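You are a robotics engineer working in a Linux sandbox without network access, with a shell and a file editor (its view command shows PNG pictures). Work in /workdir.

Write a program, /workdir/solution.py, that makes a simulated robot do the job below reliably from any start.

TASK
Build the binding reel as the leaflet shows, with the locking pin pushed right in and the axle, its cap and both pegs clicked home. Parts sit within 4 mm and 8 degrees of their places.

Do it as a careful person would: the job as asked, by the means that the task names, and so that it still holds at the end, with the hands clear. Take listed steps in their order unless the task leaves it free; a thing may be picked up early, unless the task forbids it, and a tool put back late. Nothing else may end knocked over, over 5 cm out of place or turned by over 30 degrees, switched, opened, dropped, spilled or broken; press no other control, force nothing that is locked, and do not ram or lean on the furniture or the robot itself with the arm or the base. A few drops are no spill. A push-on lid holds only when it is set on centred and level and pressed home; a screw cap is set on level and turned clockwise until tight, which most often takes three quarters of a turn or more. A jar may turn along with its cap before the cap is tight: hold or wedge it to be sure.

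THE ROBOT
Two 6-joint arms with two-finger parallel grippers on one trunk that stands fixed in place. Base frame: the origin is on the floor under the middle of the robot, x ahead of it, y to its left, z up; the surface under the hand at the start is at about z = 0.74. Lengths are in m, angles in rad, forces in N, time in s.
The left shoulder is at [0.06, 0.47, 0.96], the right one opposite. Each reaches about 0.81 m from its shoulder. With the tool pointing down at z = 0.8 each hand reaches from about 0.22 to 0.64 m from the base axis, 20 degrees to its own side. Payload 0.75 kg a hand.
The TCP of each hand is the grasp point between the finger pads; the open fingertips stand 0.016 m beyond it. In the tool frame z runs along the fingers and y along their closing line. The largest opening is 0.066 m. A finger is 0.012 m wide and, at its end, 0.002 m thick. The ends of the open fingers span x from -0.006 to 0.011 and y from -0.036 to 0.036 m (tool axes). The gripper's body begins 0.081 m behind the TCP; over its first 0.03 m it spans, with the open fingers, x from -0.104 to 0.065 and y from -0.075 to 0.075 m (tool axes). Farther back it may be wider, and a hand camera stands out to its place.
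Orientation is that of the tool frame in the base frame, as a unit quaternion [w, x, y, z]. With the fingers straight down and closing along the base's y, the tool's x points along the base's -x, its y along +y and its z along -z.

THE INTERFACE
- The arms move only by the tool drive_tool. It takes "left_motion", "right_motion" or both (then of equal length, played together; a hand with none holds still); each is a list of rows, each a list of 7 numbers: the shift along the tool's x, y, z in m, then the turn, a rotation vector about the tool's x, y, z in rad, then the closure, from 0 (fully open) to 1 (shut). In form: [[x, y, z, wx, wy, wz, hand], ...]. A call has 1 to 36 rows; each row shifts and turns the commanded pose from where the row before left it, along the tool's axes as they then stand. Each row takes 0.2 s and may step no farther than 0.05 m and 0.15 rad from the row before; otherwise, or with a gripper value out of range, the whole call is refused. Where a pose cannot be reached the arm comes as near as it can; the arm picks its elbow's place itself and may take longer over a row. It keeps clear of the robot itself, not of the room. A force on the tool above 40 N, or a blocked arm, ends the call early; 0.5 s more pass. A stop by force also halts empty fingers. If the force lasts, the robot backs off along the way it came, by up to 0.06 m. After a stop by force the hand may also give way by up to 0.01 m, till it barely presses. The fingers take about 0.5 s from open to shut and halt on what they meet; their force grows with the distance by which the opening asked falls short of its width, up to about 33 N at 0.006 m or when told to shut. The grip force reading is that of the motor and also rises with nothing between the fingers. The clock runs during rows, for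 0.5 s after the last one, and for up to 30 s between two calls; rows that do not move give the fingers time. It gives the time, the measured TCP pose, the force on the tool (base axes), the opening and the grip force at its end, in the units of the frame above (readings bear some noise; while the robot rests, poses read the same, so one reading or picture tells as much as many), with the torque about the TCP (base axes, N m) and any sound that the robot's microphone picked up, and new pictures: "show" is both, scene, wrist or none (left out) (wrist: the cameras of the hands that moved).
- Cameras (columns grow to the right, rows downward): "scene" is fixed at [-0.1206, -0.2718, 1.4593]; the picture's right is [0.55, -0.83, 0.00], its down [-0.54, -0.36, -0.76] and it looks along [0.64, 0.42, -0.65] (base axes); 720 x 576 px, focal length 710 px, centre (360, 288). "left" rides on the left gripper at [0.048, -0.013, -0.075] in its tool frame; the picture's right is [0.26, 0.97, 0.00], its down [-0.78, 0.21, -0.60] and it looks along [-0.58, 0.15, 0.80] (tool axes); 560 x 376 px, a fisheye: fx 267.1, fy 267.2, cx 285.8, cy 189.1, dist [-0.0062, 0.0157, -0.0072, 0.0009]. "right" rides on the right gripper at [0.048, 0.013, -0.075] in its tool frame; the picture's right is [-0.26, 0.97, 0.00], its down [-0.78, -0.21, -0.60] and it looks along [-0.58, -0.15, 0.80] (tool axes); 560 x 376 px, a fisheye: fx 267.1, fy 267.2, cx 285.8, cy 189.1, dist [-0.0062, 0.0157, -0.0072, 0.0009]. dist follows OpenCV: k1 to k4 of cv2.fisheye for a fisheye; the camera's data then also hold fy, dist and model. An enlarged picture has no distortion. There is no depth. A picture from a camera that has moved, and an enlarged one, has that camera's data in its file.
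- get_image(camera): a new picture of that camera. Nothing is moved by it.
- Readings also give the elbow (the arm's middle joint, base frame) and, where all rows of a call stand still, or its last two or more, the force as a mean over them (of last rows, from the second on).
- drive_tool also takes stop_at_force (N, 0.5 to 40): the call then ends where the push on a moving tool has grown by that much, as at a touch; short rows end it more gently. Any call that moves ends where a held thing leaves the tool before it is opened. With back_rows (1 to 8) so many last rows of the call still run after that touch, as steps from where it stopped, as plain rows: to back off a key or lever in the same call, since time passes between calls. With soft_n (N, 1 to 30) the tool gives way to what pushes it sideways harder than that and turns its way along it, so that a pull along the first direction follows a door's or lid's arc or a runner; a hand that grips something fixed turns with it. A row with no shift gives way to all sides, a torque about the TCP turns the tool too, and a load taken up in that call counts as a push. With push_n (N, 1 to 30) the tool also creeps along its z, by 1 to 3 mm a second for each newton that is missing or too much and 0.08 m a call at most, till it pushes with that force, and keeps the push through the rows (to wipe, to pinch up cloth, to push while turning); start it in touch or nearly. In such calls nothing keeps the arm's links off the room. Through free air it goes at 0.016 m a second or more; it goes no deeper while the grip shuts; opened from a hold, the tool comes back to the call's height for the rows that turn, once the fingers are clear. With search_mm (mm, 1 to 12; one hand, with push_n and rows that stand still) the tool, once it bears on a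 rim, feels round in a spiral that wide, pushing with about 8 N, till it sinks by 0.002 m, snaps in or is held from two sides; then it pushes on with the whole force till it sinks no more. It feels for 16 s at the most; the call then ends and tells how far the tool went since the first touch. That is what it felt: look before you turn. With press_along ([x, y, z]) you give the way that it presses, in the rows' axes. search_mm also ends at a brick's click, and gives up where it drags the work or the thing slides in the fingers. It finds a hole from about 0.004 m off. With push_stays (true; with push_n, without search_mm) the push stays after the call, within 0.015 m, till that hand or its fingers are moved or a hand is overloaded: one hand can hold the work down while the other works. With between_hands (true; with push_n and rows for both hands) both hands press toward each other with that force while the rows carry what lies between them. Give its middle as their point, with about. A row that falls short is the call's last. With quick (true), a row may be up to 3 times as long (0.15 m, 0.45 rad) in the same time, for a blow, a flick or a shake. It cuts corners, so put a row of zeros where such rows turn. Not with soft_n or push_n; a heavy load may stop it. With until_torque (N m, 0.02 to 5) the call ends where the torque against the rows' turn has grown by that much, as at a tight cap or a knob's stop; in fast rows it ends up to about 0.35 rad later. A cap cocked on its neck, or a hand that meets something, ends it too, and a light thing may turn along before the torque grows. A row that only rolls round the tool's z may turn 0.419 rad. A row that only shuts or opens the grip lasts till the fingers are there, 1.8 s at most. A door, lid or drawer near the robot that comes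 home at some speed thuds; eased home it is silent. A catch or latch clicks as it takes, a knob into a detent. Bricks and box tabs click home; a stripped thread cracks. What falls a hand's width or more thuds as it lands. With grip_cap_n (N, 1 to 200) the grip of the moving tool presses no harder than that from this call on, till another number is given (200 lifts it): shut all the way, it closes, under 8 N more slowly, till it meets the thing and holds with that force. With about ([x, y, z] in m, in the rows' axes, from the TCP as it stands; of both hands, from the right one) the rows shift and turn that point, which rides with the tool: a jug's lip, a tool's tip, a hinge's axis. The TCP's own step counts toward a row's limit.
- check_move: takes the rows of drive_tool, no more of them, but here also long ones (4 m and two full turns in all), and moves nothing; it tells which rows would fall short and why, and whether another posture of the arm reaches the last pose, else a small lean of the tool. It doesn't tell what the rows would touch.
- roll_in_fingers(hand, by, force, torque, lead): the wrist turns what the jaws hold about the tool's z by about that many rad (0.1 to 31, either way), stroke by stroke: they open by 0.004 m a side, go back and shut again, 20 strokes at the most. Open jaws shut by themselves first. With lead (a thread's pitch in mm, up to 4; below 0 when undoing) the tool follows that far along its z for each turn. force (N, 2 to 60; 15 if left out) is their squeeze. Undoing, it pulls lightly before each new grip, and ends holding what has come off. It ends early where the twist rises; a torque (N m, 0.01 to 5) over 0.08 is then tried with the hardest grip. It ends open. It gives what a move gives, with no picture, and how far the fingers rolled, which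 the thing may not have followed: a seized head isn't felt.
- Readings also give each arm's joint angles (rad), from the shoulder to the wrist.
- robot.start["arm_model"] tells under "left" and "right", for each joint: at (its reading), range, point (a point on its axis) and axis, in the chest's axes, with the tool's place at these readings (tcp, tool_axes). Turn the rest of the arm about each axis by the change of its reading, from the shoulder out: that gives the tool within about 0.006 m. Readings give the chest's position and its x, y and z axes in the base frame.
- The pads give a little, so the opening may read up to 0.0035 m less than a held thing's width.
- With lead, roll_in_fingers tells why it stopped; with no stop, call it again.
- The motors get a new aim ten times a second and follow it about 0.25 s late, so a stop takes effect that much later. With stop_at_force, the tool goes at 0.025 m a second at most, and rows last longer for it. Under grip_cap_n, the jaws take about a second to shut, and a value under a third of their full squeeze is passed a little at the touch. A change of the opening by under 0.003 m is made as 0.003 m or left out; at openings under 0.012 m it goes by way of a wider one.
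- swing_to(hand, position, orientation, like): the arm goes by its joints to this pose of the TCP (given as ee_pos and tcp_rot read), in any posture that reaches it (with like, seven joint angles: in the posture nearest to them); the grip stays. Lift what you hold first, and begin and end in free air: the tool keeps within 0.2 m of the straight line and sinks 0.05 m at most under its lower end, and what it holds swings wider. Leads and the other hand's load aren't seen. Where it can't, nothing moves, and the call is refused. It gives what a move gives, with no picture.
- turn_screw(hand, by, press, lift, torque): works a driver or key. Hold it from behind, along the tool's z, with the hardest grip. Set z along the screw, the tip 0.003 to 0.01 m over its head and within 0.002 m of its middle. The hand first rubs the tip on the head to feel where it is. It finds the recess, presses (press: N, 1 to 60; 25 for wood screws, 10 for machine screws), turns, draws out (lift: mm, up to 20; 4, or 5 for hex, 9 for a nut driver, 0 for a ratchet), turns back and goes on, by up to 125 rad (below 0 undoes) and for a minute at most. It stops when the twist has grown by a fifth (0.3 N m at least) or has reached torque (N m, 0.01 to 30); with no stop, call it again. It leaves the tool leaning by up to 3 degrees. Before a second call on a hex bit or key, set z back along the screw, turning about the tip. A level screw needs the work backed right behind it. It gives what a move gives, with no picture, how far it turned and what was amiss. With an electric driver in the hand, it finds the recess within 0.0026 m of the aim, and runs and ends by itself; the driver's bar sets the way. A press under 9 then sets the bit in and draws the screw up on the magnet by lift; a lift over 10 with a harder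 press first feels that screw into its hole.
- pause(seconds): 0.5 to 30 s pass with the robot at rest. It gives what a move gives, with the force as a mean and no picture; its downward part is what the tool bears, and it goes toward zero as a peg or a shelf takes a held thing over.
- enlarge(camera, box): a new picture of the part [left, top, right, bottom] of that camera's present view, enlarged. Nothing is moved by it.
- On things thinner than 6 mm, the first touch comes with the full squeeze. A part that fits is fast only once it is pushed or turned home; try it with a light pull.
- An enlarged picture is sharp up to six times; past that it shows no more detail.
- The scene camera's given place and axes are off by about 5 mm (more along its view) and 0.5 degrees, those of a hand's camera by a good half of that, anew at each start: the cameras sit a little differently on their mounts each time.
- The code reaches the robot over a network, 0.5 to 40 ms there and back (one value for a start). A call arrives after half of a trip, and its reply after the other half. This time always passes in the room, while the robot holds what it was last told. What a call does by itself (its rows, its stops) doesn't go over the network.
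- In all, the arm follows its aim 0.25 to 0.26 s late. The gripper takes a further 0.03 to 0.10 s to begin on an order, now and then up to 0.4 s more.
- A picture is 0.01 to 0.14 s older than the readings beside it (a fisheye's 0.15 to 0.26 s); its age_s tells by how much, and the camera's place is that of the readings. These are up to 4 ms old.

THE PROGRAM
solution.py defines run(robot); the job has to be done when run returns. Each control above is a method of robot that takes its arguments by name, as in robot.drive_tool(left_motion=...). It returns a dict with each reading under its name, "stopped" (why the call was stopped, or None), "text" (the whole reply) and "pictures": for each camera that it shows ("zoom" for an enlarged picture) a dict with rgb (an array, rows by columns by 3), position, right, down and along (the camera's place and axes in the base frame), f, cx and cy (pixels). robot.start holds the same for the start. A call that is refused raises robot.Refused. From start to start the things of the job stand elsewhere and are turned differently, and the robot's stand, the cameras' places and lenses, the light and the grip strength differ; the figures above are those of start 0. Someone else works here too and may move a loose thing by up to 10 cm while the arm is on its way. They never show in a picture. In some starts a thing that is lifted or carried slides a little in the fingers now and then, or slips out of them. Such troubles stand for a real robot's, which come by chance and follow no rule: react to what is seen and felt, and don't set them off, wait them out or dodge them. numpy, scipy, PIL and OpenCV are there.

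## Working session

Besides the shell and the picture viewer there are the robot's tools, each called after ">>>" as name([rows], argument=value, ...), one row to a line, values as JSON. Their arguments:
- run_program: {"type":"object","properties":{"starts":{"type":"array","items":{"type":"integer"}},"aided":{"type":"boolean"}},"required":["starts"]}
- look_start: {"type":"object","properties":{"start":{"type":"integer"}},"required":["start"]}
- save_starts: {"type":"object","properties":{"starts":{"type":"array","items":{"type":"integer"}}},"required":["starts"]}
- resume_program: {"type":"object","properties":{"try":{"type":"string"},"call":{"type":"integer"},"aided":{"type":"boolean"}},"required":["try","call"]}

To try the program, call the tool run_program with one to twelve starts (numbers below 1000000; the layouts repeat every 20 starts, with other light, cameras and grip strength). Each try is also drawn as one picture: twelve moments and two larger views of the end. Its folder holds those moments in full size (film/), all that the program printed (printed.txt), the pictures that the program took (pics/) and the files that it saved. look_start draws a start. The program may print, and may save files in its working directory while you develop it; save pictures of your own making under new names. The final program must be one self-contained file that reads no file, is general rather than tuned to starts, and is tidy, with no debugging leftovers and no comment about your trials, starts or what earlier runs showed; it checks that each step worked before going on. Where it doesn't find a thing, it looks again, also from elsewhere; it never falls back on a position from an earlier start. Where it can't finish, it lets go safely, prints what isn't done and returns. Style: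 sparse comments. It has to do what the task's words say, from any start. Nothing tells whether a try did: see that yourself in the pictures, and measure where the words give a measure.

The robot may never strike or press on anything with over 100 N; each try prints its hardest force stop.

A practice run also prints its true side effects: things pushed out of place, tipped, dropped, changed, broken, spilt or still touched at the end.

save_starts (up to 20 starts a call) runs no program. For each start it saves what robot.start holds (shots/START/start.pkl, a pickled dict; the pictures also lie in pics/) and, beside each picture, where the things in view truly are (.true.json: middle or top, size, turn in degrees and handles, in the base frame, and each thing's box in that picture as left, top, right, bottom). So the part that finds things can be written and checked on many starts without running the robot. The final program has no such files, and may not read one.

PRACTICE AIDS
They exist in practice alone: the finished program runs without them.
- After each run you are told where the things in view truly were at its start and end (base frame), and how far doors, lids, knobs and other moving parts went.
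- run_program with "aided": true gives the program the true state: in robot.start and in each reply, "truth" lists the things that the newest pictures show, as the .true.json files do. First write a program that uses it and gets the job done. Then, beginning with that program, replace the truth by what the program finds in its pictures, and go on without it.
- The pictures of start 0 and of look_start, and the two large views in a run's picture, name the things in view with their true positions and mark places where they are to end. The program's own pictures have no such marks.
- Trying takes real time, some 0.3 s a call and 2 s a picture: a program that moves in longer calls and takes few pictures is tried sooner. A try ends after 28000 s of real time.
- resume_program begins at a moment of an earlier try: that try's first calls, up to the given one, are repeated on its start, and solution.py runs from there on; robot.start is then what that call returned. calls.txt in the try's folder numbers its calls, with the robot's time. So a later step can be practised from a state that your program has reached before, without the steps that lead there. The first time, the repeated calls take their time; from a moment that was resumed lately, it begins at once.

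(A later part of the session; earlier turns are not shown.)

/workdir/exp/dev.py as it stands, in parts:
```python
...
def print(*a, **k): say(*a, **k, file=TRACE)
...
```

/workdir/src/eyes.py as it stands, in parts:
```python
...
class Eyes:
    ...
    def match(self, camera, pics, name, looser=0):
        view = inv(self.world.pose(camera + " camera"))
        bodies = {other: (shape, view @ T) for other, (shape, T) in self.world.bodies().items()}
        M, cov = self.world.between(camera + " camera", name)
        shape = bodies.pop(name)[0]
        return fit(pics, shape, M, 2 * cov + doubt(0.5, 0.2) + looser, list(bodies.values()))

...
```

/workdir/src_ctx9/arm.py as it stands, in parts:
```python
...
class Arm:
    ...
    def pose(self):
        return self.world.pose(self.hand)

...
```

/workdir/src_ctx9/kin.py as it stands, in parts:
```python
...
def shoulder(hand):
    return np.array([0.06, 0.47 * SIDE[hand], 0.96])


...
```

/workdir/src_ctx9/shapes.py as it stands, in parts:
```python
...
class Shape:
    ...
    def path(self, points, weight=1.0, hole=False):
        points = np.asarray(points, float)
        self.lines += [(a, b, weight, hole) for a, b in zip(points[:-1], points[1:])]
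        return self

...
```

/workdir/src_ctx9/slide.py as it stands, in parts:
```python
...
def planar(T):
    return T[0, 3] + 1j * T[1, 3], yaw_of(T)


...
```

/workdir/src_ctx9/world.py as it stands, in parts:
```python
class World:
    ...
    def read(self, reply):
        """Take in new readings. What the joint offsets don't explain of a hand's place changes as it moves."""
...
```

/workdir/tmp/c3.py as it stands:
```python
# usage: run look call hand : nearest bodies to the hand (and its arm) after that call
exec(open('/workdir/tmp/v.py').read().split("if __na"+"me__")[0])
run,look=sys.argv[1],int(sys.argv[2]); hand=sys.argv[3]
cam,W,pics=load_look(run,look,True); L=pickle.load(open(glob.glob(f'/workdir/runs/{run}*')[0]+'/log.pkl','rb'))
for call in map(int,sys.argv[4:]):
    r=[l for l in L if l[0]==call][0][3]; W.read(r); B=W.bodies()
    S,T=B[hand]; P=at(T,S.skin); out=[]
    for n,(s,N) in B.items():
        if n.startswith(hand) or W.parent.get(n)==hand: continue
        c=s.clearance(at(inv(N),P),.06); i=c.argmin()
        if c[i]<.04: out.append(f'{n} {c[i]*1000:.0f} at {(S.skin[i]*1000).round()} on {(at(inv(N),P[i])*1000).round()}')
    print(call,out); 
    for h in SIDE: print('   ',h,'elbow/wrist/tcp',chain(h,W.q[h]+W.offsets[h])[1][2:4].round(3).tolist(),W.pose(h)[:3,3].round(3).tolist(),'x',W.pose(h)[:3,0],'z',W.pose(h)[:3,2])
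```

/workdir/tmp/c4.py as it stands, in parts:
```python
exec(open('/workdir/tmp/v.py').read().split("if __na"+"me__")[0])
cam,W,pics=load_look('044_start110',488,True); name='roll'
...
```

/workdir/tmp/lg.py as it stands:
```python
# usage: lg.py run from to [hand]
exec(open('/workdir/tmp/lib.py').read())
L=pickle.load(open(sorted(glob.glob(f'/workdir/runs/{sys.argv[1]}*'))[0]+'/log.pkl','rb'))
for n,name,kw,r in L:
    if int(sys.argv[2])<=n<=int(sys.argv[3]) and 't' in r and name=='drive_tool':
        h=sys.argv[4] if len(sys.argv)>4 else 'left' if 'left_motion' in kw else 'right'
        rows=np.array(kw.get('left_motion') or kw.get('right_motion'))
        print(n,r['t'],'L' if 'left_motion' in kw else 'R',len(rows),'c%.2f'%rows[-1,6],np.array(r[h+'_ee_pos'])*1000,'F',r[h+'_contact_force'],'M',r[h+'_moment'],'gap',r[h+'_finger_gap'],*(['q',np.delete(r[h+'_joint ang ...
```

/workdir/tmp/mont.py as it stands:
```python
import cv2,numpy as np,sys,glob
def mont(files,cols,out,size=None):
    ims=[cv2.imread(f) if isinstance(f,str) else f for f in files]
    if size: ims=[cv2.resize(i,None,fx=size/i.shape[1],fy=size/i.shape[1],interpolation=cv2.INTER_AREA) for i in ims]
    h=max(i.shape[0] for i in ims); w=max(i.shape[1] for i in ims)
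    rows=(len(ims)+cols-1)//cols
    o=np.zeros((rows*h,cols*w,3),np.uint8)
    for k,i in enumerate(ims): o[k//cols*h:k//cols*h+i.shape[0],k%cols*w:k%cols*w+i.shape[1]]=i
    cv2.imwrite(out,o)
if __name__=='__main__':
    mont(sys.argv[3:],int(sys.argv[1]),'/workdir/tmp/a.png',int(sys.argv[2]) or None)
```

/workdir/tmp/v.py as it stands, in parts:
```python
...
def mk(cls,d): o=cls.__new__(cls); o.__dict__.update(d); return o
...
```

```bash
cd /workdir; for r in 101 105 107 109; do echo "=== $r"; awk '/== survey/{p=1} p{print} /== slid/{exit}' runs/044_start$r/trace.txt | cut -c1-230 | grep -v "^ #" | head -60; done
```

```text
=== 101
== survey call 59 t 148.0 real 355 cpu 56
base off [  47.81   61.38 -147.36] -1.0 0.84
  shove left [0.11-0.09j 0.2 +0.98j 0.03+0.j  ] [ 0.54  0.2  -0.82] end [ -3.73 -11.42   6.76] [6.6, -12.4, 1.8]
  miss [-3.07 -1.48 -2.5 ] of 11.0
base off [  37.17   82.53 -138.39] -1.0 0.84
  shove left [ 0.13+0.06j -0.92+0.39j  0.04+0.j  ] [-0.05 -0.37 -0.93] end [-1.02  9.37 -1.35] [7.9, 8.2, -4.6]
  miss [  1.37 -10.98  -3.59] of 17.0
base off [   7.96   60.95 -125.07] -1.0 0.84
  shove left [-0.11+0.09j -0.39-0.92j  0.06+0.j  ] [-0.21 -0.59 -0.78] end [ 6.11 -0.8   4.73] [-8.7, 8.8, 6.3]
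  miss [ 5.48 -7.47  1.59] of 29.0
base off [ 55.78  20.06 -94.63] -1.0 0.84
   #99 drive_tool ['stopped in row 12 (left hand): the arm was blocked (hand on something outside); the commanded pose is now the measured one'] stopped in row 12 (left hand): the arm was blocked (hand on something outside); the c
  shove left [-0.13-0.06j  0.92-0.39j  0.06+0.j  ] [ 0.53 -0.21 -0.82] end [-57.6  -66.81   4.69] [-3.1, 4.7, 2.0]
  miss [-26.95  13.51 -22.5 ] of 24.0
base off [ 70.45  46.62 -93.59] -1.0 0.84
  shove left [0.11-0.09j 0.  +1.j   0.04+0.j  ] [ 0.  0. -1.] end [1.52 1.75 4.17] [12.8, 0.3, 0.4]
  miss [ 2.6  -2.68  0.08] of 16.0
base off [ 32.42  50.31 -77.12] -1.0 0.83
  shove left [-0.11+0.09j -0.2 -0.98j  0.06+0.j  ] [ 0.4  -0.25 -0.88] end [-12.35  -8.8    0.46] [-12.6, -0.1, 6.9]
  miss [ 7.29  4.39 -3.23] of 27.0
base off [ 84.17  63.23 -53.18] -1.0 0.83
  shove left [0.11-0.09j 0.39+0.92j 0.04+0.j  ] [-0.07 -0.37 -0.93] end [-1.52  5.44 -1.39] [8.0, 4.8, -2.5]
  miss [-13.65   3.53  -1.53] of 21.0
base off [ 52.11  38.47 -34.03] -1.0 0.83
  shove left [0.11-0.09j 0.39+0.92j 0.06+0.j  ] [-0.28 -0.25 -0.93] end [-1.48  0.32  1.27] [6.3, 6.1, 6.3]
  miss [-16.36   6.01  -1.61] of 29.0
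base off [ 22.24 -10.22  -6.49] 0.59 0.84
  shove right [0.  +0.09j 0.  -1.j   0.06+0.j  ] [ 0.38  0.28 -0.88] end [ 8.51 -5.3  -1.37] [-6.7, -18.5, 1.2]
  miss [-0.22 -0.73  0.67] of -0.0
base off [36.55 37.57 -6.07] 0.48 0.84
  shove left [-0.  -0.09j  0.39+0.92j  0.04+0.j  ] [-0.2  -0.31 -0.93] end [ 5.54 13.61 -3.37] [10.5, 10.5, -4.4]
  miss [-8.8   0.83  0.13] of 5.0
base off [22.91 10.82 -0.91] 0.77 0.84
== slid call 175 t 389.5 real 732 cpu 114
=== 105
== survey call 61 t 154.8 real 348 cpu 54
base off [  59.05  -15.1  -129.13] -1.0 0.67
  shove right [-0.06-0.09j  0.39+0.92j  0.04+0.j  ] [ 0.47  0.35 -0.81] end [-33.99  29.89  -2.08] [-1.9, -11.2, 1.6]
  miss [  9.19  34.04 -13.71] of -3.0
base off [  28.3    56.32 -145.51] -1.0 0.67
  shove left [-0.11+0.09j  0.  -1.j    0.04+0.j  ] [-0.25 -0.58 -0.78] end [2.15 0.09 1.37] [-8.9, 9.1, 6.9]
  miss [ 0.44 -2.24  0.91] of 17.0
base off [  55.12   21.82 -127.98] -1.0 0.67
  shove left [ 0.13+0.06j -0.92+0.39j  0.06+0.j  ] [ 0.03 -0.37 -0.93] end [-2.52  6.84 -3.42] [5.8, 9.4, 0.4]
  miss [ -2.14 -11.75  -3.46] of 24.0
base off [  16.55  -19.14 -107.89] -1.0 0.67
   #102 drive_tool ['stopped in row 13 (left hand): the arm was blocked (hand on something outside); the commanded pose is now the measured one'] stopped in row 13 (left hand): the arm was blocked (hand on something outside); the 
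  shove left [-0.13-0.06j  0.98-0.2j   0.06+0.j  ] [ 0.58 -0.1  -0.81] end [-36.43 -33.85  -0.25] [-3.8, 5.2, 1.2]
  miss [-15.85   4.95  -8.55] of 19.0
base off [ 36.64  19.62 -97.21] -1.0 0.66
  shove left [-0.11+0.09j -0.39-0.92j  0.04+0.j  ] [ 0.33 -0.16 -0.93] end [ -8.37 -10.06   1.83] [-9.8, 3.8, 1.9]
  miss [ 9.77  2.47 -2.96] of 20.0
base off [ 70.94  11.29 -79.94] -1.0 0.67
  shove left [-0.11+0.09j  0.2 -0.98j  0.04+0.j  ] [ 0.44 -0.15 -0.88] end [-8.41 -0.92 -6.61] [-12.6, 1.4, 0.0]
  miss [-6.    4.86  1.87] of 14.0
base off [107.14  20.6  -64.43] -1.0 0.66
  shove left [0.11-0.09j 0.39+0.92j 0.06+0.j  ] [ 0.  0. -1.] end [5.57 5.85 7.19] [11.6, 4.0, 2.9]
  miss [-11.07   0.26  -3.85] of 29.0
base off [ 56.53   1.15 -39.21] -1.0 0.66
  shove left [0.11-0.09j 0.39+0.92j 0.06+0.j  ] [-0.3  -0.22 -0.93] end [-1.13  2.99  1.96] [7.2, 6.0, 2.3]
  miss [-17.58   5.02  -1.96] of 29.0
base off [ 24.07 -44.36 -11.95] -1.0 0.67
  shove right [-0.06+0.09j  0.39-0.92j  0.06+0.j  ] [ 0.54  0.23 -0.81] end [-3.76  2.5  -3.31] [-2.8, -15.5, 2.1]
  miss [-20.35   0.38   5.87] of 4.0
base off [36.98  9.21 -2.21] 0.36 0.67
  shove left [0.06-0.09j 0.39+0.92j 0.06+0.j  ] [-0.14 -0.34 -0.93] end [-1.09  4.18 -1.45] [4.2, 8.1, -0.1]
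  miss [-12.73  -1.41   1.47] of 18.0
base off [ 27.28 -42.73  17.5 ] -1.0 0.67
  shove right [0.06+0.09j 0.39-0.92j 0.06+0.j  ] [ 0.13  0.45 -0.88] end [-14.85   1.19  -7.71] [-4.5, -15.5, 2.7]
  miss [-22.62  -2.2   -0.89] of -18.0
base off [24.67 11.23 -1.54] 0.5 0.67
  shove left [-0.06-0.09j  0.39+0.92j  0.03+0.j  ] [ 0.08 -0.46 -0.88] end [-3.63  6.78 -7.2 ] [7.5, 8.4, -2.0]
  miss [-9.21 -1.95 -2.54] of -2.0
base off [ 21.19 -11.07  -5.93] 0.33 0.67
  shove left [0.11-0.09j 0.39+0.92j 0.01+0.j  ] [-0.19 -0.32 -0.93] end [-0.67  2.63 -0.9 ] [4.6, 7.0, -0.9]
  miss [-4.77  2.85  0.25] of 7.0
base off [ 18.45 -26.14   1.03] 0.42 0.68
  shove right [-0.06+0.09j  0.39-0.92j  0.03+0.j  ] [ 0.48  0.34 -0.81] end [-5.16  2.34 -3.65] [-1.6, -14.0, 1.3]
  miss [-9.11  0.48  3.43] of 2.0
base off [18.81 -2.87  6.2 ] 0.21 0.68
  shove left [-0.13+0.j    0.92+0.39j  0.01+0.j  ] [ 0.21 -0.53 -0.82] end [ 7.19 11.67  3.23] [15.3, 4.4, 3.6]
  miss [-2.31 -1.37  1.8 ] of -3.0
base off [ 8.47 -7.09  5.12] 0.3 0.67
== slid call 234 t 514.8 real 863 cpu 127
=== 107
== survey call 59 t 150.8 real 335 cpu 54
base off [90.42 92.32 76.09] -1.0 0.76
  shove left [-0.13+0.06j  1.  +0.j    0.06+0.j  ] [ 0.35 -0.52 -0.78] end [ 5.22 26.24 -6.27] [0.7, 8.9, 2.3]
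  miss [-12.87  -1.2    2.67] of -13.0
base off [70.03 50.16 65.29] -1.0 0.77
  shove left [-0.13+0.06j  0.92+0.39j  0.01+0.j  ] [ 0.24 -0.4  -0.88] end [ 6.07 10.72  2.42] [-5.6, 13.2, 8.1]
  miss [-6.94 -2.69  1.56] of -5.0
base off [69.04 43.36 61.41] -1.0 0.76
  shove left [-0.11-0.09j  0.  +1.j    0.01+0.j  ] [ 0.1  -0.46 -0.88] end [1.11 1.27 0.32] [-8.9, 5.2, 2.3]
  miss [ 0.4   0.7  -1.06] of -5.0
base off [80.87 33.79 55.25] -1.0 0.76
  shove right [ 0.13+0.06j -0.92-0.39j  0.01+0.j  ] [ 0.4   0.25 -0.88] end [-17.73  16.55  -1.3 ] [-7.0, -9.3, 0.8]
  miss [-1.12  6.95  1.19] of 1.0
base off [91.78 44.29 57.46] -1.0 0.76
  shove left [-0.13+0.j    0.92+0.39j  0.01+0.j  ] [ 0.19 -0.43 -0.88] end [ 0.27  9.31 -0.75] [2.4, 10.7, -3.9]
  miss [-0.74 -2.51  1.4 ] of -3.0
base off [85.23 33.98 56.17] -1.0 0.76
  shove right [ 0.13+0.06j -0.92-0.39j  0.01+0.j  ] [ 0.4   0.25 -0.88] end [-17.43  17.45   0.74] [-9.5, -13.0, 1.9]
  miss [-2.17  6.25  1.42] of 1.0
base off [95.51 44.9  58.18] -1.0 0.76
  shove left [-0.13+0.j    0.92-0.39j  0.03+0.j  ] [ 0.17 -0.28 -0.94] end [ 0.2   8.48 -2.18] [10.9, 5.7, 2.5]
  miss [-5.17  0.43  0.54] of 5.0
base off [75.93 36.06 63.52] -1.0 0.76
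  shove right [ 0.13+0.06j -0.92-0.39j  0.04+0.j  ] [ 0.59  0.22 -0.78] end [-11.89   8.59  -4.75] [-9.2, -17.6, 2.8]
  miss [-2.73 15.79  4.2 ] of 1.0
base off [97.67 71.34 68.93] -1.0 0.76
  shove left [-0.13-0.06j  0.92-0.39j  0.06+0.j  ] [-0.23 -0.29 -0.93] end [-3.03  4.6  -1.8 ] [4.0, 8.4, 0.5]
  miss [ 3.25 14.56 -2.19] of 24.0
base off [74.78 20.29 90.47] -1.0 0.77
  shove right [ 0.13-0.06j -0.92-0.39j  0.06+0.j  ] [ 0.27  0.38 -0.88] end [-16.37  12.64   3.25] [-3.3, -5.1, 1.4]
  miss [12.31 20.18 12.04] of -23.0
base off [80.95 59.   79.04] -1.0 0.76
  shove left [ 0.13-0.06j -0.92-0.39j  0.03+0.j  ] [ 0.32  0.19 -0.93] end [-9.1  -2.24 -1.52] [-4.6, -10.4, 0.0]
  miss [ 9.89 10.11  6.18] of -11.0
base off [84.55 72.21 74.69] -1.0 0.76
  shove left [ 0.13-0.06j -0.92-0.39j  0.03+0.j  ] [ 0.56  0.28 -0.78] end [-2.64  5.27 -3.82] [-2.8, -10.5, -2.7]
  miss [-4.54  7.67  1.43] of -10.0
base off [94.99 97.97 65.95] -1.0 0.76
  shove left [-0.13+0.j   0.98-0.2j  0.06+0.j ] [ 0.02 -0.47 -0.88] end [ 4.01 21.17 -3.76] [10.2, 10.6, -2.1]
  miss [-9.18 10.74 -2.01] of 6.0
base off [71.47 54.25 69.66] -1.0 0.77
  shove left [ 0.13-0.06j -0.92-0.39j  0.03+0.j  ] [ 0.59  0.23 -0.78] end [-0.81  6.32 -3.6 ] [-1.9, -10.1, -2.8]
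  miss [-6.12  6.92  1.39] of -10.0
base off [84.91 81.36 60.79] -1.0 0.76
   #229 drive_tool ['stopped in row 8 (left hand): the arm was blocked (hand on something outside); the commanded pose is now the measured one'] stopped in row 8 (left hand): the arm was blocked (hand on something outside); the co
  shove left [-0.13+0.j    0.92+0.39j  0.04+0.j  ] [ 0.2  -0.43 -0.88] end [ 9.93 36.28  0.67] [2.7, -1.7, -0.6]
  miss [-26.73 -10.85   4.31] of -8.0
base off [84.07 67.24 57.25] -1.0 0.77
  shove left [-0.13+0.j    0.92+0.39j  0.03+0.j  ] [ 0.18 -0.43 -0.88] end [ 6.4  24.85  1.92] [-3.2, 14.7, 9.2]
  miss [-18.93  -7.78   3.54] of -5.0
base off [83.33 61.78 55.93] -1.0 0.77
  shove left [-0.13+0.j   0.98+0.2j  0.03+0.j ] [ 0.32 -0.54 -0.78] end [ 3.56 16.51 -1.17] [8.4, 14.1, -1.6]
  miss [-5.5  -1.53  2.27] of -2.0
base off [73.3  44.67 55.81] -1.0 0.77
  shove right [ 0.11+0.09j -0.39-0.92j  0.06+0.j  ] [ 0.48  0.34 -0.81] end [ 29.95 -17.85   7.25] [2.9, -15.4, 5.6]
  miss [-1.44 20.81  4.26] of -14.0
base off [66.26 85.73 45.58] -1.0 0.77
  shove right [0.11+0.09j 0.39-0.92j 0.01+0.j  ] [ 0.29  0.49 -0.82] end [ 7.26 -7.05 -0.64] [9.6, -0.3, 1.0]
  miss [-2.5   5.24  2.32] of -7.0
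base off [59.72 90.08 41.11] -1.0 0.77
=== 109
== survey call 56 t 138.2 real 320 cpu 52
base off [52.15 60.52 92.7 ] -1.0 0.51
   #63 drive_tool ['stopped in row 5 (left hand): the force on the tool passed its limit at 40 N (the readings are from after the stop); the commanded pose is now the measured one'] stopped in row 5 (left hand): the force on the t
  shove left [-0.11-0.09j -0.2 +0.98j  0.06+0.j  ] [ 0.3   0.55 -0.78] end [-98.96 -22.4    1.65] [-0.3, 0.3, 0.8]
Trying again: the base didn't slide as expected.
SEARCH base [0.49 0.26 0.77]
base off [63.48 60.42 87.95] -1.0 0.51
  shove left [0.11+0.09j 0.  -1.j   0.06+0.j  ] [ 0.  0. -1.] end [5.42 5.19 4.21] [11.8, -5.9, 2.0]
  miss [-0.6   3.08 -0.06] of -24.0
base off [ 7.25 73.79 64.32] -1.0 0.51
  shove left [-0.11-0.09j -0.39+0.92j  0.06+0.j  ] [ 0.15 -0.61 -0.78] end [ 5.51 -3.46  2.32] [-3.5, -0.2, 0.7]
Trying again: the base didn't slide as expected.
SEARCH base [0.44 0.26 0.77]
base off [34.12 58.69 49.98] -1.0 0.51
  shove left [ 0.11+0.09j -0.2 -0.98j  0.03+0.j  ] [ 0.27  0.19 -0.94] end [ 1.69 -0.42  3.05] [7.2, -12.1, 0.3]
  miss [ 0.88  3.84 -0.58] of -8.0
base off [21.05 77.15 40.91] -1.0 0.51
  shove left [-0.11-0.09j -0.2 +0.98j  0.06+0.j  ] [-0.01 -0.47 -0.88] end [ 0.28 10.48 -1.34] [-6.0, 7.2, 1.7]
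  miss [10.57 -3.04  1.14] of -27.0
base off [48.85 31.63 15.05] -1.0 0.51
  shove left [-0.13+0.j    0.92+0.39j  0.06+0.j  ] [-0.12 -0.45 -0.88] end [ 1.76 11.96 -1.06] [15.4, 7.9, 0.3]
  miss [5.11 0.59 2.99] of -11.0
base off [-6.08 -3.27  7.16] 0.37 0.51
  shove left [ 0.11+0.09j -0.39-0.92j  0.01+0.j  ] [ 0.06  0.19 -0.98] end [3.36 4.41 0.51] [0.8, -11.5, -0.7]
  miss [ 1.83 -0.3  -2.58] of -3.0
base off [-3.85 10.29  1.27] 0.43 0.51
== slid call 166 t 347.3 real 661 cpu 96
```

```bash
cd /workdir; Q=1 python3 tmp/lg.py 044_start109 57 66; Q=1 python3 tmp/lg.py 044_start101 94 101;  Q=1 python3 tmp/lg.py 044_start105 97 104; Q=1 python3 tmp/lg.py 044_start107 224 231; ls runs/044_start109/looks | head -50 | tr '\n' ' '; awk '/== survey/{p=1} p{print} /SEARCH base/{if(p)exit}' runs/044_start109/trace.txt | cut -c1-200
```

```text
57 143.1 L 3 c1.00 [ 305.   423.7 1042.8] F [1.7, 0.1, -0.5] M [-0.05, -0.09, -0.01] gap 0.0 q [ 0.23 -0.39  2.02 -0.05  1.47  0.3 ]   
58 148.1 L 21 c1.00 [321.5 343.3 810.3] F [0.0, -1.1, 2.2] M [0.08, -0.01, 0.09] gap 0.0 q [ 0.87  0.32  2.29 -0.82  0.94  1.68]   
61 150.7 L 4 c1.00 [320.  343.4 761.9] F [-1.8, 2.1, 2.7] M [0.14, 0.01, 0.06] gap 0.0 q [ 0.87  0.48  2.28 -0.89  0.85  1.81]   
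62 151.8 L 3 c1.00 [331.4 345.9 762.9] F [-3.9, 1.7, 2.4] M [0.12, 0.0, 0.09] gap 0.0 q [ 0.83  0.48  2.27 -0.92  0.84  1.79]   
63 153.4 L 13 c1.00 [350.8 354.7 764.6] F [-0.3, 0.3, 0.8] M [0.1, -0.03, 0.01] gap 0.0 q [ 0.78  0.49  2.24 -0.95  0.84  1.75] the force on the tool passed its limit a  
64 154.3 L 2 c1.00 [341.9 354.1 767.2] F [1.5, -2.1, -3.2] M [0.11, -0.04, 0.02] gap 0.0 q [ 0.79  0.47  2.27 -0.95  0.83  1.76]   
65 156.7 L 9 c1.00 [343.5 352.3 827.9] F [1.6, -0.2, -3.9] M [-0.11, -0.02, -0.1] gap 0.0 q [ 0.79  0.27  2.28 -0.84  0.94  1.58]   
94 226.2 L 21 c1.00 [489.4  -2.6 809.3] F [-3.7, 5.1, 1.3] M [0.04, 0.08, 0.09] gap 0.0 q [ 0.92  0.9   1.08 -0.43  0.73  2.44]   
97 228.8 L 4 c1.00 [490.9  -1.9 761.3] F [-4.6, 4.1, 1.8] M [0.06, 0.06, 0.04] gap 0.0 q [ 0.92  0.99  1.07 -0.49  0.65  2.5 ]   
98 230.0 L 3 c1.00 [493.    1.4 759.8] F [4.7, -9.9, -1.7] M [0.2, 0.11, 0.39] gap 0.0 q [ 0.91  0.99  1.09 -0.49  0.63  2.5 ]   
99 232.9 L 13 c1.00 [515.2  24.  765.2] F [-3.1, 4.7, 2.0] M [-0.08, 0.04, 0.01] gap 0.0 q [ 0.84  0.96  1.12 -0.41  0.59  2.47]  the arm was blocked (hand on something   
100 234.0 L 2 c1.00 [508.4   9.  766.1] F [-4.2, 5.3, 2.1] M [-0.07, -0.08, -0.07] gap 0.0 q [ 0.87  0.98  1.08 -0.41  0.62  2.47]   
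101 236.6 L 10 c1.00 [507.4   7.4 821.8] F [0.8, -2.6, -2.8] M [-0.06, -0.05, 0.01] gap 0.0 q [ 0.87  0.88  1.07 -0.35  0.71  2.4 ]   
97 237.4 L 21 c1.00 [455.  -48.3 811.9] F [-3.0, 6.9, 1.1] M [-0.11, 0.01, -0.04] gap 0.0 q [ 1.07  1.05  0.81 -0.64  0.99  2.29]   
100 240.1 L 4 c1.00 [457.6 -46.9 765.3] F [-2.1, 5.0, 2.6] M [0.04, 0.02, 0.03] gap 0.0 q [ 1.07  1.14  0.81 -0.68  0.92  2.35]   
101 241.2 L 3 c1.00 [459.  -41.3 760.7] F [3.4, -9.4, -3.5] M [0.07, -0.01, 0.1] gap 0.0 q [ 1.06  1.12  0.85 -0.68  0.89  2.35]   
102 244.6 L 13 c1.00 [499.5  -8.1 764.2] F [-3.8, 5.2, 1.2] M [-0.07, -0.05, -0.04] gap 0.0 q [ 0.96  1.06  0.95 -0.64  0.78  2.24]  the arm was blocked (hand on something   
103 245.6 L 2 c1.00 [494.3 -20.5 766.7] F [-2.4, 5.9, 1.8] M [-0.06, -0.04, -0.09] gap 0.0 q [ 0.98  1.09  0.89 -0.63  0.81  2.23]   
104 247.8 L 8 c1.00 [494.7 -19.5 821.8] F [2.6, -3.6, -3.0] M [-0.01, -0.02, -0.02] gap 0.0 q [ 0.98  0.99  0.88 -0.58  0.9   2.15]   
224 511.6 L 21 c1.00 [597.8 328.6 810.6] F [-5.2, 1.0, 2.0] M [0.0, 0.07, -0.04] gap 0.0 q [ 0.13  0.72  1.41  0.53  0.79 -1.93]   
227 514.2 L 4 c1.00 [600.4 326.  765.2] F [-2.5, 0.5, 0.3] M [-0.04, 0.11, -0.05] gap 0.0 q [ 0.13  0.81  1.4   0.57  0.71 -1.99]   
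228 515.4 L 3 c1.00 [598.7 317.4 763.9] F [4.0, 0.9, 0.7] M [-0.06, 0.13, -0.03] gap 0.0 q [ 0.15  0.81  1.41  0.57  0.69 -1.97]   
229 517.9 L 8 c1.00 [609.2 298.5 765.2] F [2.7, -1.7, -0.6] M [0.02, -0.08, -0.01] gap 0.0 q [ 0.19  0.84  1.34  0.54  0.69 -1.86] the arm was blocked (hand on something o  
230 518.8 L 2 c1.00 [610.1 311.8 764.5] F [-3.3, 0.5, -0.3] M [-0.01, -0.09, 0.07] gap 0.0 q [ 0.16  0.84  1.35  0.54  0.7  -1.88]   
231 521.2 L 9 c1.00 [610.4 311.9 825.7] F [-0.9, -0.3, -3.4] M [-0.02, -0.12, 0.09] gap 0.0 q [ 0.17  0.72  1.34  0.47  0.81 -1.78]   
0004.after 0004.pkl 0008.after 0008.pkl 0012.pkl 0015.after 0015.pkl 0017.after 0017.pkl 0020.pkl 0023.after 0023.pkl 0025.after 0025.pkl 0028.pkl 0031.after 0031.pkl 0034.after 0034.pkl 0036.after 0036.pkl 0040.after 0040.pkl 0044.after 0044.pkl 0047.pkl 0050.after 0050.pkl 0053.after 0053.pkl 0056.after 0056.pkl 0060.after 0060.pkl 0067.after 0067.pkl 0069.after 0069.pkl 0075.pkl 0079.after 0079.pkl 0082.after 0082.pkl 0087.after 0087.pkl 0094.after 0094.pkl 0099.after 0099.pkl 0106.after == survey call 56 t 138.2 real 320 cpu 52
base off [52.15 60.52 92.7 ] -1.0 0.51
 #60 l: base 0.95/0.77/170 1.7mm 0.3d
   #63 drive_tool ['stopped in row 5 (left hand): the force on the tool passed its limit at 40 N (the readings are from after the stop); the commanded pose is now the measured one'] stopped in row 5 (
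  shove left [-0.11-0.09j -0.2 +0.98j  0.06+0.j  ] [ 0.3   0.55 -0.78] end [-98.96 -22.4    1.65] [-0.3, 0.3, 0.8]
 #67 l: base 0.13/0.01/26 2.1mm 11.2d; base 0.10/0.02/24 3.8mm 13.0d; base 0.13/0.01/26 2.5mm 11.3d; red tray 0.94/0.78/185 2.3mm 0.4d; green tray -
 #69 s: base 0.16/0.08/33 11.9mm 10.3d; base 0.15/0.07/33 10.9mm 10.9d; base 0.16/0.08/34 11.8mm 10.4d
Trying again: the base didn't slide as expected.
SEARCH base [0.49 0.26 0.77]
```

```bash
cd /workdir; rm -f tmp/a.png; python3 tmp/v.py 044_start109 700 60:0 67:0r 69:0r 56:0; python3 tmp/c3.py 044_start109 60 left 61 62 63
```

```text
61 ['base 13 at [-9. -3. -7.] on [-92. -98.  32.]']
    left elbow/wrist/tcp [[0.186, 0.325, 1.197], [0.26, 0.24, 0.919]] [0.317, 0.352, 0.764] x [-0.93 -0.03 -0.37] z [ 0.29  0.56 -0.78]
    right elbow/wrist/tcp [[-0.0, -0.456, 1.26], [0.291, -0.524, 1.239]] [0.293, -0.521, 1.039] x [-1.    0.01 -0.01] z [ 0.01  0.01 -1.  ]
62 ['base 2 at [-1. -1. 16.] on [-108.  -87.   13.]']
    left elbow/wrist/tcp [[0.191, 0.329, 1.197], [0.27, 0.244, 0.921]] [0.329, 0.355, 0.765] x [-0.93 -0.02 -0.37] z [ 0.3   0.55 -0.78]
    right elbow/wrist/tcp [[-0.0, -0.456, 1.26], [0.291, -0.524, 1.239]] [0.293, -0.521, 1.039] x [-1.    0.01 -0.01] z [ 0.01  0.01 -1.  ]
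63 ['base -9 at [ 8. -1. 16.] on [-116.  -76.   11.]']
    left elbow/wrist/tcp [[0.201, 0.335, 1.195], [0.289, 0.251, 0.921]] [0.348, 0.363, 0.767] x [-0.93 -0.02 -0.37] z [ 0.3   0.56 -0.77]
    right elbow/wrist/tcp [[-0.0, -0.456, 1.26], [0.291, -0.524, 1.239]] [0.293, -0.521, 1.039] x [-1.    0.01 -0.01] z [ 0.01  0.01 -1.  ]
```

View /workdir/tmp/a.png

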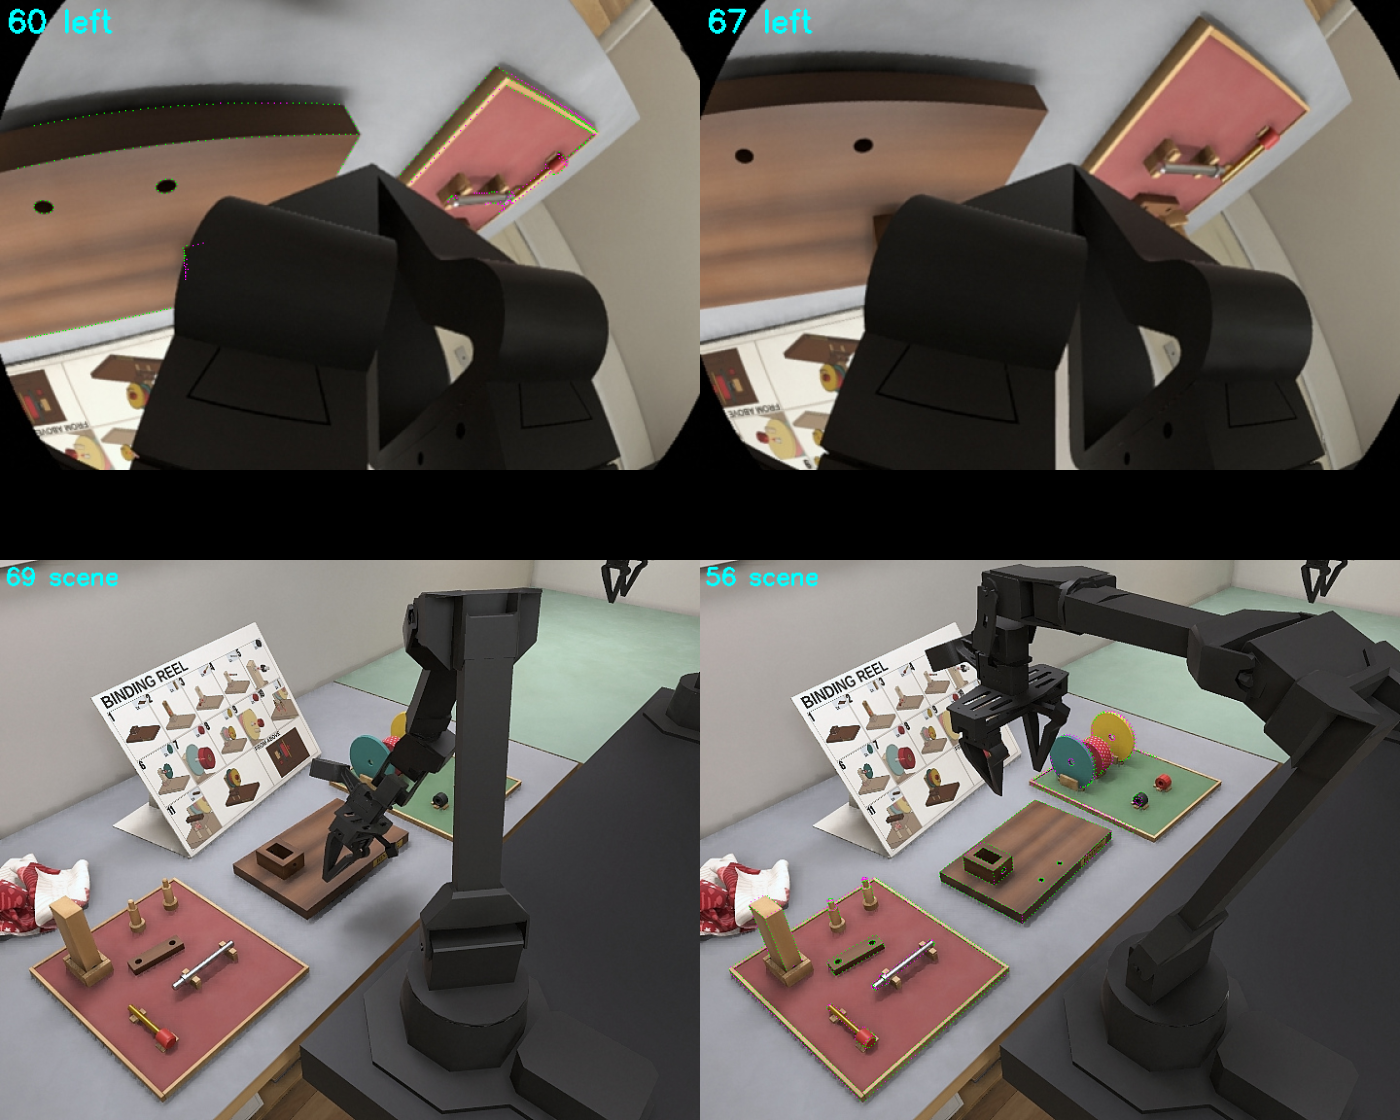

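```bash
cd /workdir; for d in runs/0{3,4}*; do n=$(grep -c "^  shove" $d/trace.txt 2>/dev/null); b=$(grep -c "blocked\|passed its limit" $d/trace.txt 2>/dev/null); s=${d##*start}; [ "$n" != "0" ] && [ -n "$n" ] && echo "$((s%20)) ${d##*/} shoves $n stops $b $(grep -m1 'base off' $d/trace.txt | cut -c9-50)"; done | sort -n | awk '{print}' | head -120
```

```text
0 037_start20 shoves 10 stops 2  [ 15.45 102.13 162.03] -1.0 0.68
0 038_start20 shoves 8 stops 1  [ 15.56 101.3  162.05] -1.0 0.68
1 037_start21 shoves 10 stops 0  [  47.43   57.74 -146.54] -1.0 0.83
1 038_start21 shoves 18 stops 2  [  47.4    58.79 -146.58] -1.0 0.84
1 040_start41 shoves 6 stops 0  [  54.34   66.22 -146.66] -1.0 0.86
1 041_start61 shoves 8 stops 1  [  48.25   61.71 -147.46] -1.0 0.84
1 044_start101 shoves 10 stops 1  [  47.81   61.38 -147.36] -1.0 0.84
2 037_start22 shoves 2 stops 0  [13.52 87.38 -3.57] 0.26 0.86
2 040_start42 shoves 1 stops 0  [13.39 87.64 -3.36] 0.26 0.85
2 044_start102 shoves 1 stops 0  [14.83 89.02 -3.04] 0.25 0.85
3 038_start23 shoves 3 stops 3  [106.07  88.85 -69.97] -1.0 0.65
3 041_start63 shoves 3 stops 0  [106.05  83.78 -70.31] -1.0 0.66
3 044_start103 shoves 9 stops 0  [106.34  85.77 -69.94] -1.0 0.66
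4 037_start24 shoves 14 stops 2  [  6.49  75.02 128.08] -1.0 0.61
4 040_start44 shoves 7 stops 0  [  5.86  74.19 127.97] -1.0 0.61
4 044_start104 shoves 8 stops 0  [  6.11  73.18 127.73] -1.0 0.62
5 038_start25 shoves 9 stops 1  [  58.67  -22.51 -129.21] -1.0 0.65
5 044_start105 shoves 15 stops 1  [  59.05  -15.1  -129.13] -1.0 0.67
6 040_start46 shoves 2 stops 0  [ 80.51  70.25 -54.33] -1.0 0.87
6 041_start66 shoves 2 stops 0  [ 80.25  69.44 -54.49] -1.0 0.87
6 044_start106 shoves 2 stops 0  [ 80.58  68.95 -54.44] -1.0 0.87
7 037_start27 shoves 9 stops 1  [91.42 92.44 76.07] -1.0 0.77
7 040_start47 shoves 16 stops 1  [89.47 92.17 76.03] -1.0 0.78
7 044_start107 shoves 24 stops 2  [90.42 92.32 76.09] -1.0 0.76
8 038_start28 shoves 3 stops 3  [ 32.13   5.55 -31.92] -1.0 0.88
8 041_start68 shoves 2 stops 0  [ 32.67   3.68 -31.95] -1.0 0.89
8 044_start108 shoves 2 stops 0  [ 33.12   6.01 -31.62] -1.0 0.88
9 040_start49 shoves 6 stops 2  [51.25 60.2  93.01] -1.0 0.51
9 044_start109 shoves 7 stops 1  [52.15 60.52 92.7 ] -1.0 0.51
10 038_start30 shoves 6 stops 0  [ 94.91  74.84 120.02] -1.0 0.65
10 040_start50 shoves 8 stops 5  [ 95.65  72.49 119.61] -1.0 0.65
10 041_start70 shoves 7 stops 0  [ 95.19  74.12 119.69] -1.0 0.65
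10 044_start110 shoves 7 stops 4  [ 96.56  76.48 120.3 ] -1.0 0.65
11 038_start31 shoves 5 stops 6  [ 79.54 121.01 101.52] -1.0 0.7
11 044_start111 shoves 6 stops 4  [ 64.52 130.93 108.23] -1.0 0.7
12 037_start32 shoves 29 stops 0  [39.47 78.23 85.09] -1.0 -1.0
12 038_start32 shoves 10 stops 0  [ 52.38 108.58  85.03] -1.0 0.14
12 040_start52 shoves 7 stops 1  [36.24 86.72 91.85] -1.0 0.08
13 038_start33 shoves 3 stops 0  [ 11.33  66.2  -69.29] -1.0 0.33
14 038_start34 shoves 8 stops 2  [  4.76  94.6  169.69] -1.0 0.81
15 040_start55 shoves 2 stops 0  [32.77 58.29 30.44] -1.0 0.61
15 041_start75 shoves 2 stops 1  [34.17 64.43 30.33] -1.0 0.67
16 038_start36 shoves 4 stops 11  [ 86.35  -4.89 -40.55] -1.0 0.89
16 040_start56 shoves 5 stops 0  [ 86.58  -2.45 -40.62] -1.0 0.89
17 040_start57 shoves 2 stops 0  [ 18.33 120.54 -22.19] -1.0 0.7
18 040_start58 shoves 2 stops 0  [18.77 32.48 33.32] -1.0 0.89
19 038_start39 shoves 4 stops 2  [59.35 76.08 77.37] -1.0 0.89
```

```bash
cd /workdir; awk '/== survey/{p=1} p{print} /== slid/{exit}' runs/044_start107/trace.txt | cut -c1-150 | grep -v "^ #" | tail -n +58; cat tmp/p2.py; cat tmp/lib.py
```

```text
  shove right [0.11+0.09j 0.39-0.92j 0.01+0.j  ] [ 0.29  0.49 -0.82] end [ 7.26 -7.05 -0.64] [9.6, -0.3, 1.0]
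  miss [-2.5   5.24  2.32] of -7.0
base off [59.72 90.08 41.11] -1.0 0.77
  shove left [-0.13+0.j    0.92+0.39j  0.04+0.j  ] [ 0.26 -0.57 -0.78] end [ 9.09 24.72  1.37] [11.8, 12.9, -0.5]
  miss [-8.22 -4.14  3.63] of -8.0
base off [40.3  63.39 36.93] -1.0 0.77
   #300 drive_tool ['stopped in row 13 (left hand): the arm was blocked (hand on something outside); the commanded pose is now the measured one'] stop
  shove left [-0.13+0.06j  0.92+0.39j  0.06+0.j  ] [ 0.26 -0.53 -0.81] end [41.22 61.78  7.41] [-4.7, 2.6, 0.8]
Trying again: the base didn't slide as expected.
SEARCH base [0.43 0.14 0.77]
base off [24.69 45.38 29.34] -1.0 0.76
  shove right [0.11+0.09j 0.39-0.92j 0.03+0.j  ] [ 0.01  0.47 -0.88] end [-4.78 -3.76 -7.19] [-1.4, -8.6, 0.5]
  miss [-11.19  -4.38  -0.09] of -12.0
base off [18.66 71.95 16.79] -1.0 0.77
  shove left [-0.11-0.09j  0.2 +0.98j  0.06+0.j  ] [ 0.24 -0.4  -0.88] end [-1.24 13.66 -7.95] [-3.5, 13.0, 1.3]
  miss [-7.54 -9.54 -1.81] of -20.0
base off [16.55 21.74 -4.72] 0.6 0.77
  shove left [0.06-0.09j 0.2 +0.98j 0.03+0.j  ] [-0.12 -0.35 -0.93] end [-0.23  3.28 -1.84] [5.5, 10.2, -1.7]
  miss [-5.24  0.91  0.94] of 7.0
base off [13.63 -4.1   3.02] 0.48 0.77
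== slid call 354 t 773.5 real 1255 cpu 187
exec(open('/workdir/tmp/p1.py').read().split("if __name__")[0])
rng=np.random.default_rng(0)
for s in map(int,sys.argv[1:]):
    W=world_of(s%20)
    while s>=20:
        B=W.pose('base'); d=rng.uniform(.04,.1)*np.exp(1j*rng.uniform(0,7)); p,y=planar(B); y+=rng.normal()*.15
        if base_clearance(W,p+d,y)>.002: W.local['base']=flat((p+d).real,(p+d).imag,TABLE,y); break
    goal=base_station(W); out=[]; t=time.time(); rooms={h:Room(W,h) for h in SIDE}
    y0=np.degrees(wrap(yaw_of(W.pose('base'))-yaw_of(goal)))
    for i in range(20):
        B=W.pose('base')
        if distance(B,goal)<.035 and abs(wrap(yaw_of(B)-3.02))<.25 and station_rating(rooms,B)>min(station_rating(rooms,goal)-.12,.7): break
        pl=plan_shove(W,goal,list(SIDE)); k=0
        if not pl: out.append('STOP'); break
        sh,h,P=pl
        p,y=shoved(*planar(B),sh,rng.uniform(.85,1.15)); y+=rng.normal()*.03; out.append(f'{h[0]}{"*"*k}{np.degrees(wrap(y-yaw_of(B))):.0f}')
        W.local['base']=flat(p.real,p.imag,TABLE,y)
    print(s,'%.0f:'%y0,*out,apart(B,goal)[[0,1,5]]*[1e3,1e3,57],'%.2f/%.2f'%(station_rating(rooms,B),station_rating(rooms,goal)),'(%.0fs)'%(time.time()-t),flush=True)
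import os,json,glob,pickle,sys,time
for f in os.environ.get('MODS','kin shapes colours vision parts world arm eyes find plan slide fitting job').split():
    if os.path.exists(f'/workdir/src/{f}.py'): exec(compile(open(f'/workdir/src/{f}.py').read(),f,'exec'))
sys.path.insert(0,'/workdir/tmp')
from mont import mont
np.set_printoptions(suppress=True,linewidth=200,precision=2)
def loadpic(png):
    d=json.load(open(png[:-4]+'.json')); d['rgb']=cv2.imread(png)[...,::-1]; return Picture(d)
def draw(pic,items,scale=1,others=(),im=None):
    if im is None: im=cv2.resize(np.clip(pic.rgb,0,255).astype(np.uint8)[...,::-1],None,fx=scale,fy=scale,interpolation=cv2.INTER_CUBIC)
    for k,(shape,M) in enumerate(items):
        e=visible_edges(pic,shape,M,[o for j,o in enumerate(items) if j!=k]+list(others),4.0)
        if not len(e['p']): continue
        o,s=edge_peaks(pic,e,3,1)
        for p,oo,ss in zip(e['px'],o[:,0],s[:,0]):
            q=np.round((p+0.5)*scale-0.5).astype(int)
            im[max(q[1],0):q[1]+1+(scale>1),max(q[0],0):q[0]+1+(scale>1)]=(0,255,0) if abs(oo)<1 and ss>.15 else (255,0,255)
    return im
def hitz(pic,px,z,C=None):
    C=pic.pose if C is None else C
    r=pic.rays(px)@C[:3,:3].T
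    return C[:3,3]+r*((z-C[2,3])/r[...,2:])
MM = np.array([1e3] * 3 + [57.3] * 3)
```

```bash
cd /workdir; cat > tmp/s1.py <<'EOF'
exec(open('/workdir/tmp/v.py').read().split("if __na"+"me__")[0])
import re
rows=[]
for d in sorted(glob.glob('/workdir/runs/03[7-9]*')+glob.glob('/workdir/runs/04*')):
    if not os.path.exists(d+'/trace.txt'): continue
    last=None; blocked=False
    L=open(d+'/trace.txt').read().split('\n')
    for k,l in enumerate(L):
        m=re.match(r' #(\d+) [lrs]: base',l)
        if m: last=int(m.group(1)); blocked=False
        if 'blocked' in l or 'its limit' in l: blocked=True
        m=re.match(r'  shove (\w+) \[(.*?)\] \[(.*?)\] end \[(.*?)\]',l)
        if m:
            try: w=pickle.load(open(d+'/looks/%04d.after'%last,'rb'))
            except Exception: continue
            W=mk(World,w); p,y=planar(W.pose('base'))
            v=[complex(s) for s in re.findall(r'-?[\d.]+[+-][\d.]+j',m.group(2).replace(' ',''))]
            pt=p+v[0]*np.exp(1j*y); f=v[1]*np.exp(1j*y); e=[float(x) for x in m.group(4).split()]
            arm=pt-complex(*shoulder(m.group(1))[:2]); rm=abs(arm*(np.conj(arm)*f).imag)
            lever=abs((np.conj(v[0])*v[1]).imag)
            short=-(np.conj(f)*complex(e[0],e[1])).real
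            rows.append((rm,lever,v[2].real*1000,short,blocked,e[2],abs(arm),d[-14:],m.group(1)))
rows.sort()
A=np.array([r[:7] for r in rows],float)
for a,b in zip(np.arange(0,.6,.05),np.arange(.05,.65,.05)):
    for lo,hi in ((0,.06),(.06,.2)):
        s=A[(A[:,0]>=a)&(A[:,0]<b)&(A[:,1]>=lo)&(A[:,1]<hi)]
        if len(s): print('%.2f lever>%.2f n %d blocked %d short med %.0f q90 %.0f  z %.0f..%.0f'%(a,lo,len(s),s[:,4].sum(),np.median(s[:,3]),np.quantile(s[:,3],.9),s[:,5].min(),s[:,5].max()))
for r in rows:
    if r[4]: print(np.round(r[:7],2),r[7:])
EOF
python3 tmp/s1.py
```

```text
0.00 lever>0.00 n 1 blocked 0 short med -2 q90 -2  z 1..1
0.00 lever>0.06 n 29 blocked 2 short med -1 q90 4  z -2..9
0.05 lever>0.00 n 4 blocked 0 short med 1 q90 3  z -4..2
0.05 lever>0.06 n 34 blocked 1 short med 1 q90 6  z -3..8
0.10 lever>0.00 n 4 blocked 0 short med 1 q90 5  z -3..0
0.10 lever>0.06 n 46 blocked 1 short med -0 q90 4  z -4..7
0.15 lever>0.00 n 10 blocked 0 short med 2 q90 9  z -4..1
0.15 lever>0.06 n 37 blocked 0 short med 2 q90 9  z -6..7
0.20 lever>0.00 n 22 blocked 0 short med 0 q90 14  z -6..3
0.20 lever>0.06 n 32 blocked 0 short med 8 q90 14  z -7..8
0.25 lever>0.00 n 23 blocked 0 short med 5 q90 15  z -9..7
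0.25 lever>0.06 n 17 blocked 0 short med 10 q90 22  z -8..11
0.30 lever>0.00 n 17 blocked 1 short med 13 q90 26  z -7..6
0.30 lever>0.06 n 26 blocked 2 short med 15 q90 39  z -8..9
0.35 lever>0.00 n 3 blocked 1 short med 11 q90 40  z -5..4
0.35 lever>0.06 n 19 blocked 7 short med 22 q90 69  z -9..8
0.40 lever>0.00 n 2 blocked 1 short med -8 q90 18  z -2..6
0.40 lever>0.06 n 7 blocked 3 short med 29 q90 96  z -6..7
0.45 lever>0.06 n 1 blocked 0 short med 10 q90 10  z -1..-1
[ 0.02  0.09 60.   40.66  1.    0.29  0.35] ('ns/040_start52', 'left')
[  0.04   0.14  60.   107.87   1.     4.83   0.39] ('ns/041_start61', 'left')
[  0.05   0.13  60.   101.39   1.     1.65   0.29] ('s/044_start109', 'left')
[ 0.13  0.07 60.   64.67  1.   -1.79  0.36] ('ns/040_start50', 'left')
[ 0.31  0.05 40.   37.53  1.    0.67  0.56] ('s/044_start107', 'left')
[ 0.33  0.11 60.   93.7   1.   -0.53  0.58] ('ns/038_start34', 'left')
[ 0.34  0.11 60.   60.76  1.    7.11  0.59] ('ns/038_start34', 'left')
[ 0.35  0.08 60.   48.56  1.    0.63  0.6 ] ('ns/037_start20', 'left')
[ 0.36  0.05 60.   46.64  1.    3.64  0.6 ] ('ns/040_start47', 'left')
[ 0.36  0.11 60.   43.27  1.    7.88  0.62] ('ns/041_start75', 'left')
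[ 0.37  0.11 60.   39.17  1.    7.77  0.61] ('ns/038_start20', 'left')
[ 0.38  0.11 60.   74.16  1.    7.41  0.62] ('s/044_start107', 'left')
[ 0.39  0.08 30.   37.62  1.   -0.35  0.63] ('ns/037_start27', 'left')
[ 0.4   0.11 60.   85.03  1.    0.82  0.63] ('ns/038_start21', 'left')
[ 0.4   0.08 60.   67.15  1.    3.34  0.64] ('ns/038_start21', 'left')
[ 0.41  0.02 40.   24.12  1.    6.25  0.66] ('ns/038_start25', 'right')
[ 0.41  0.11 60.   87.49  1.    4.69  0.65] ('s/044_start101', 'left')
[ 0.41  0.08 60.   48.68  1.   -0.25  0.66] ('s/044_start105', 'left')
[  0.42   0.13  60.   107.94   1.     1.39   0.65] ('ns/037_start20', 'right')
```

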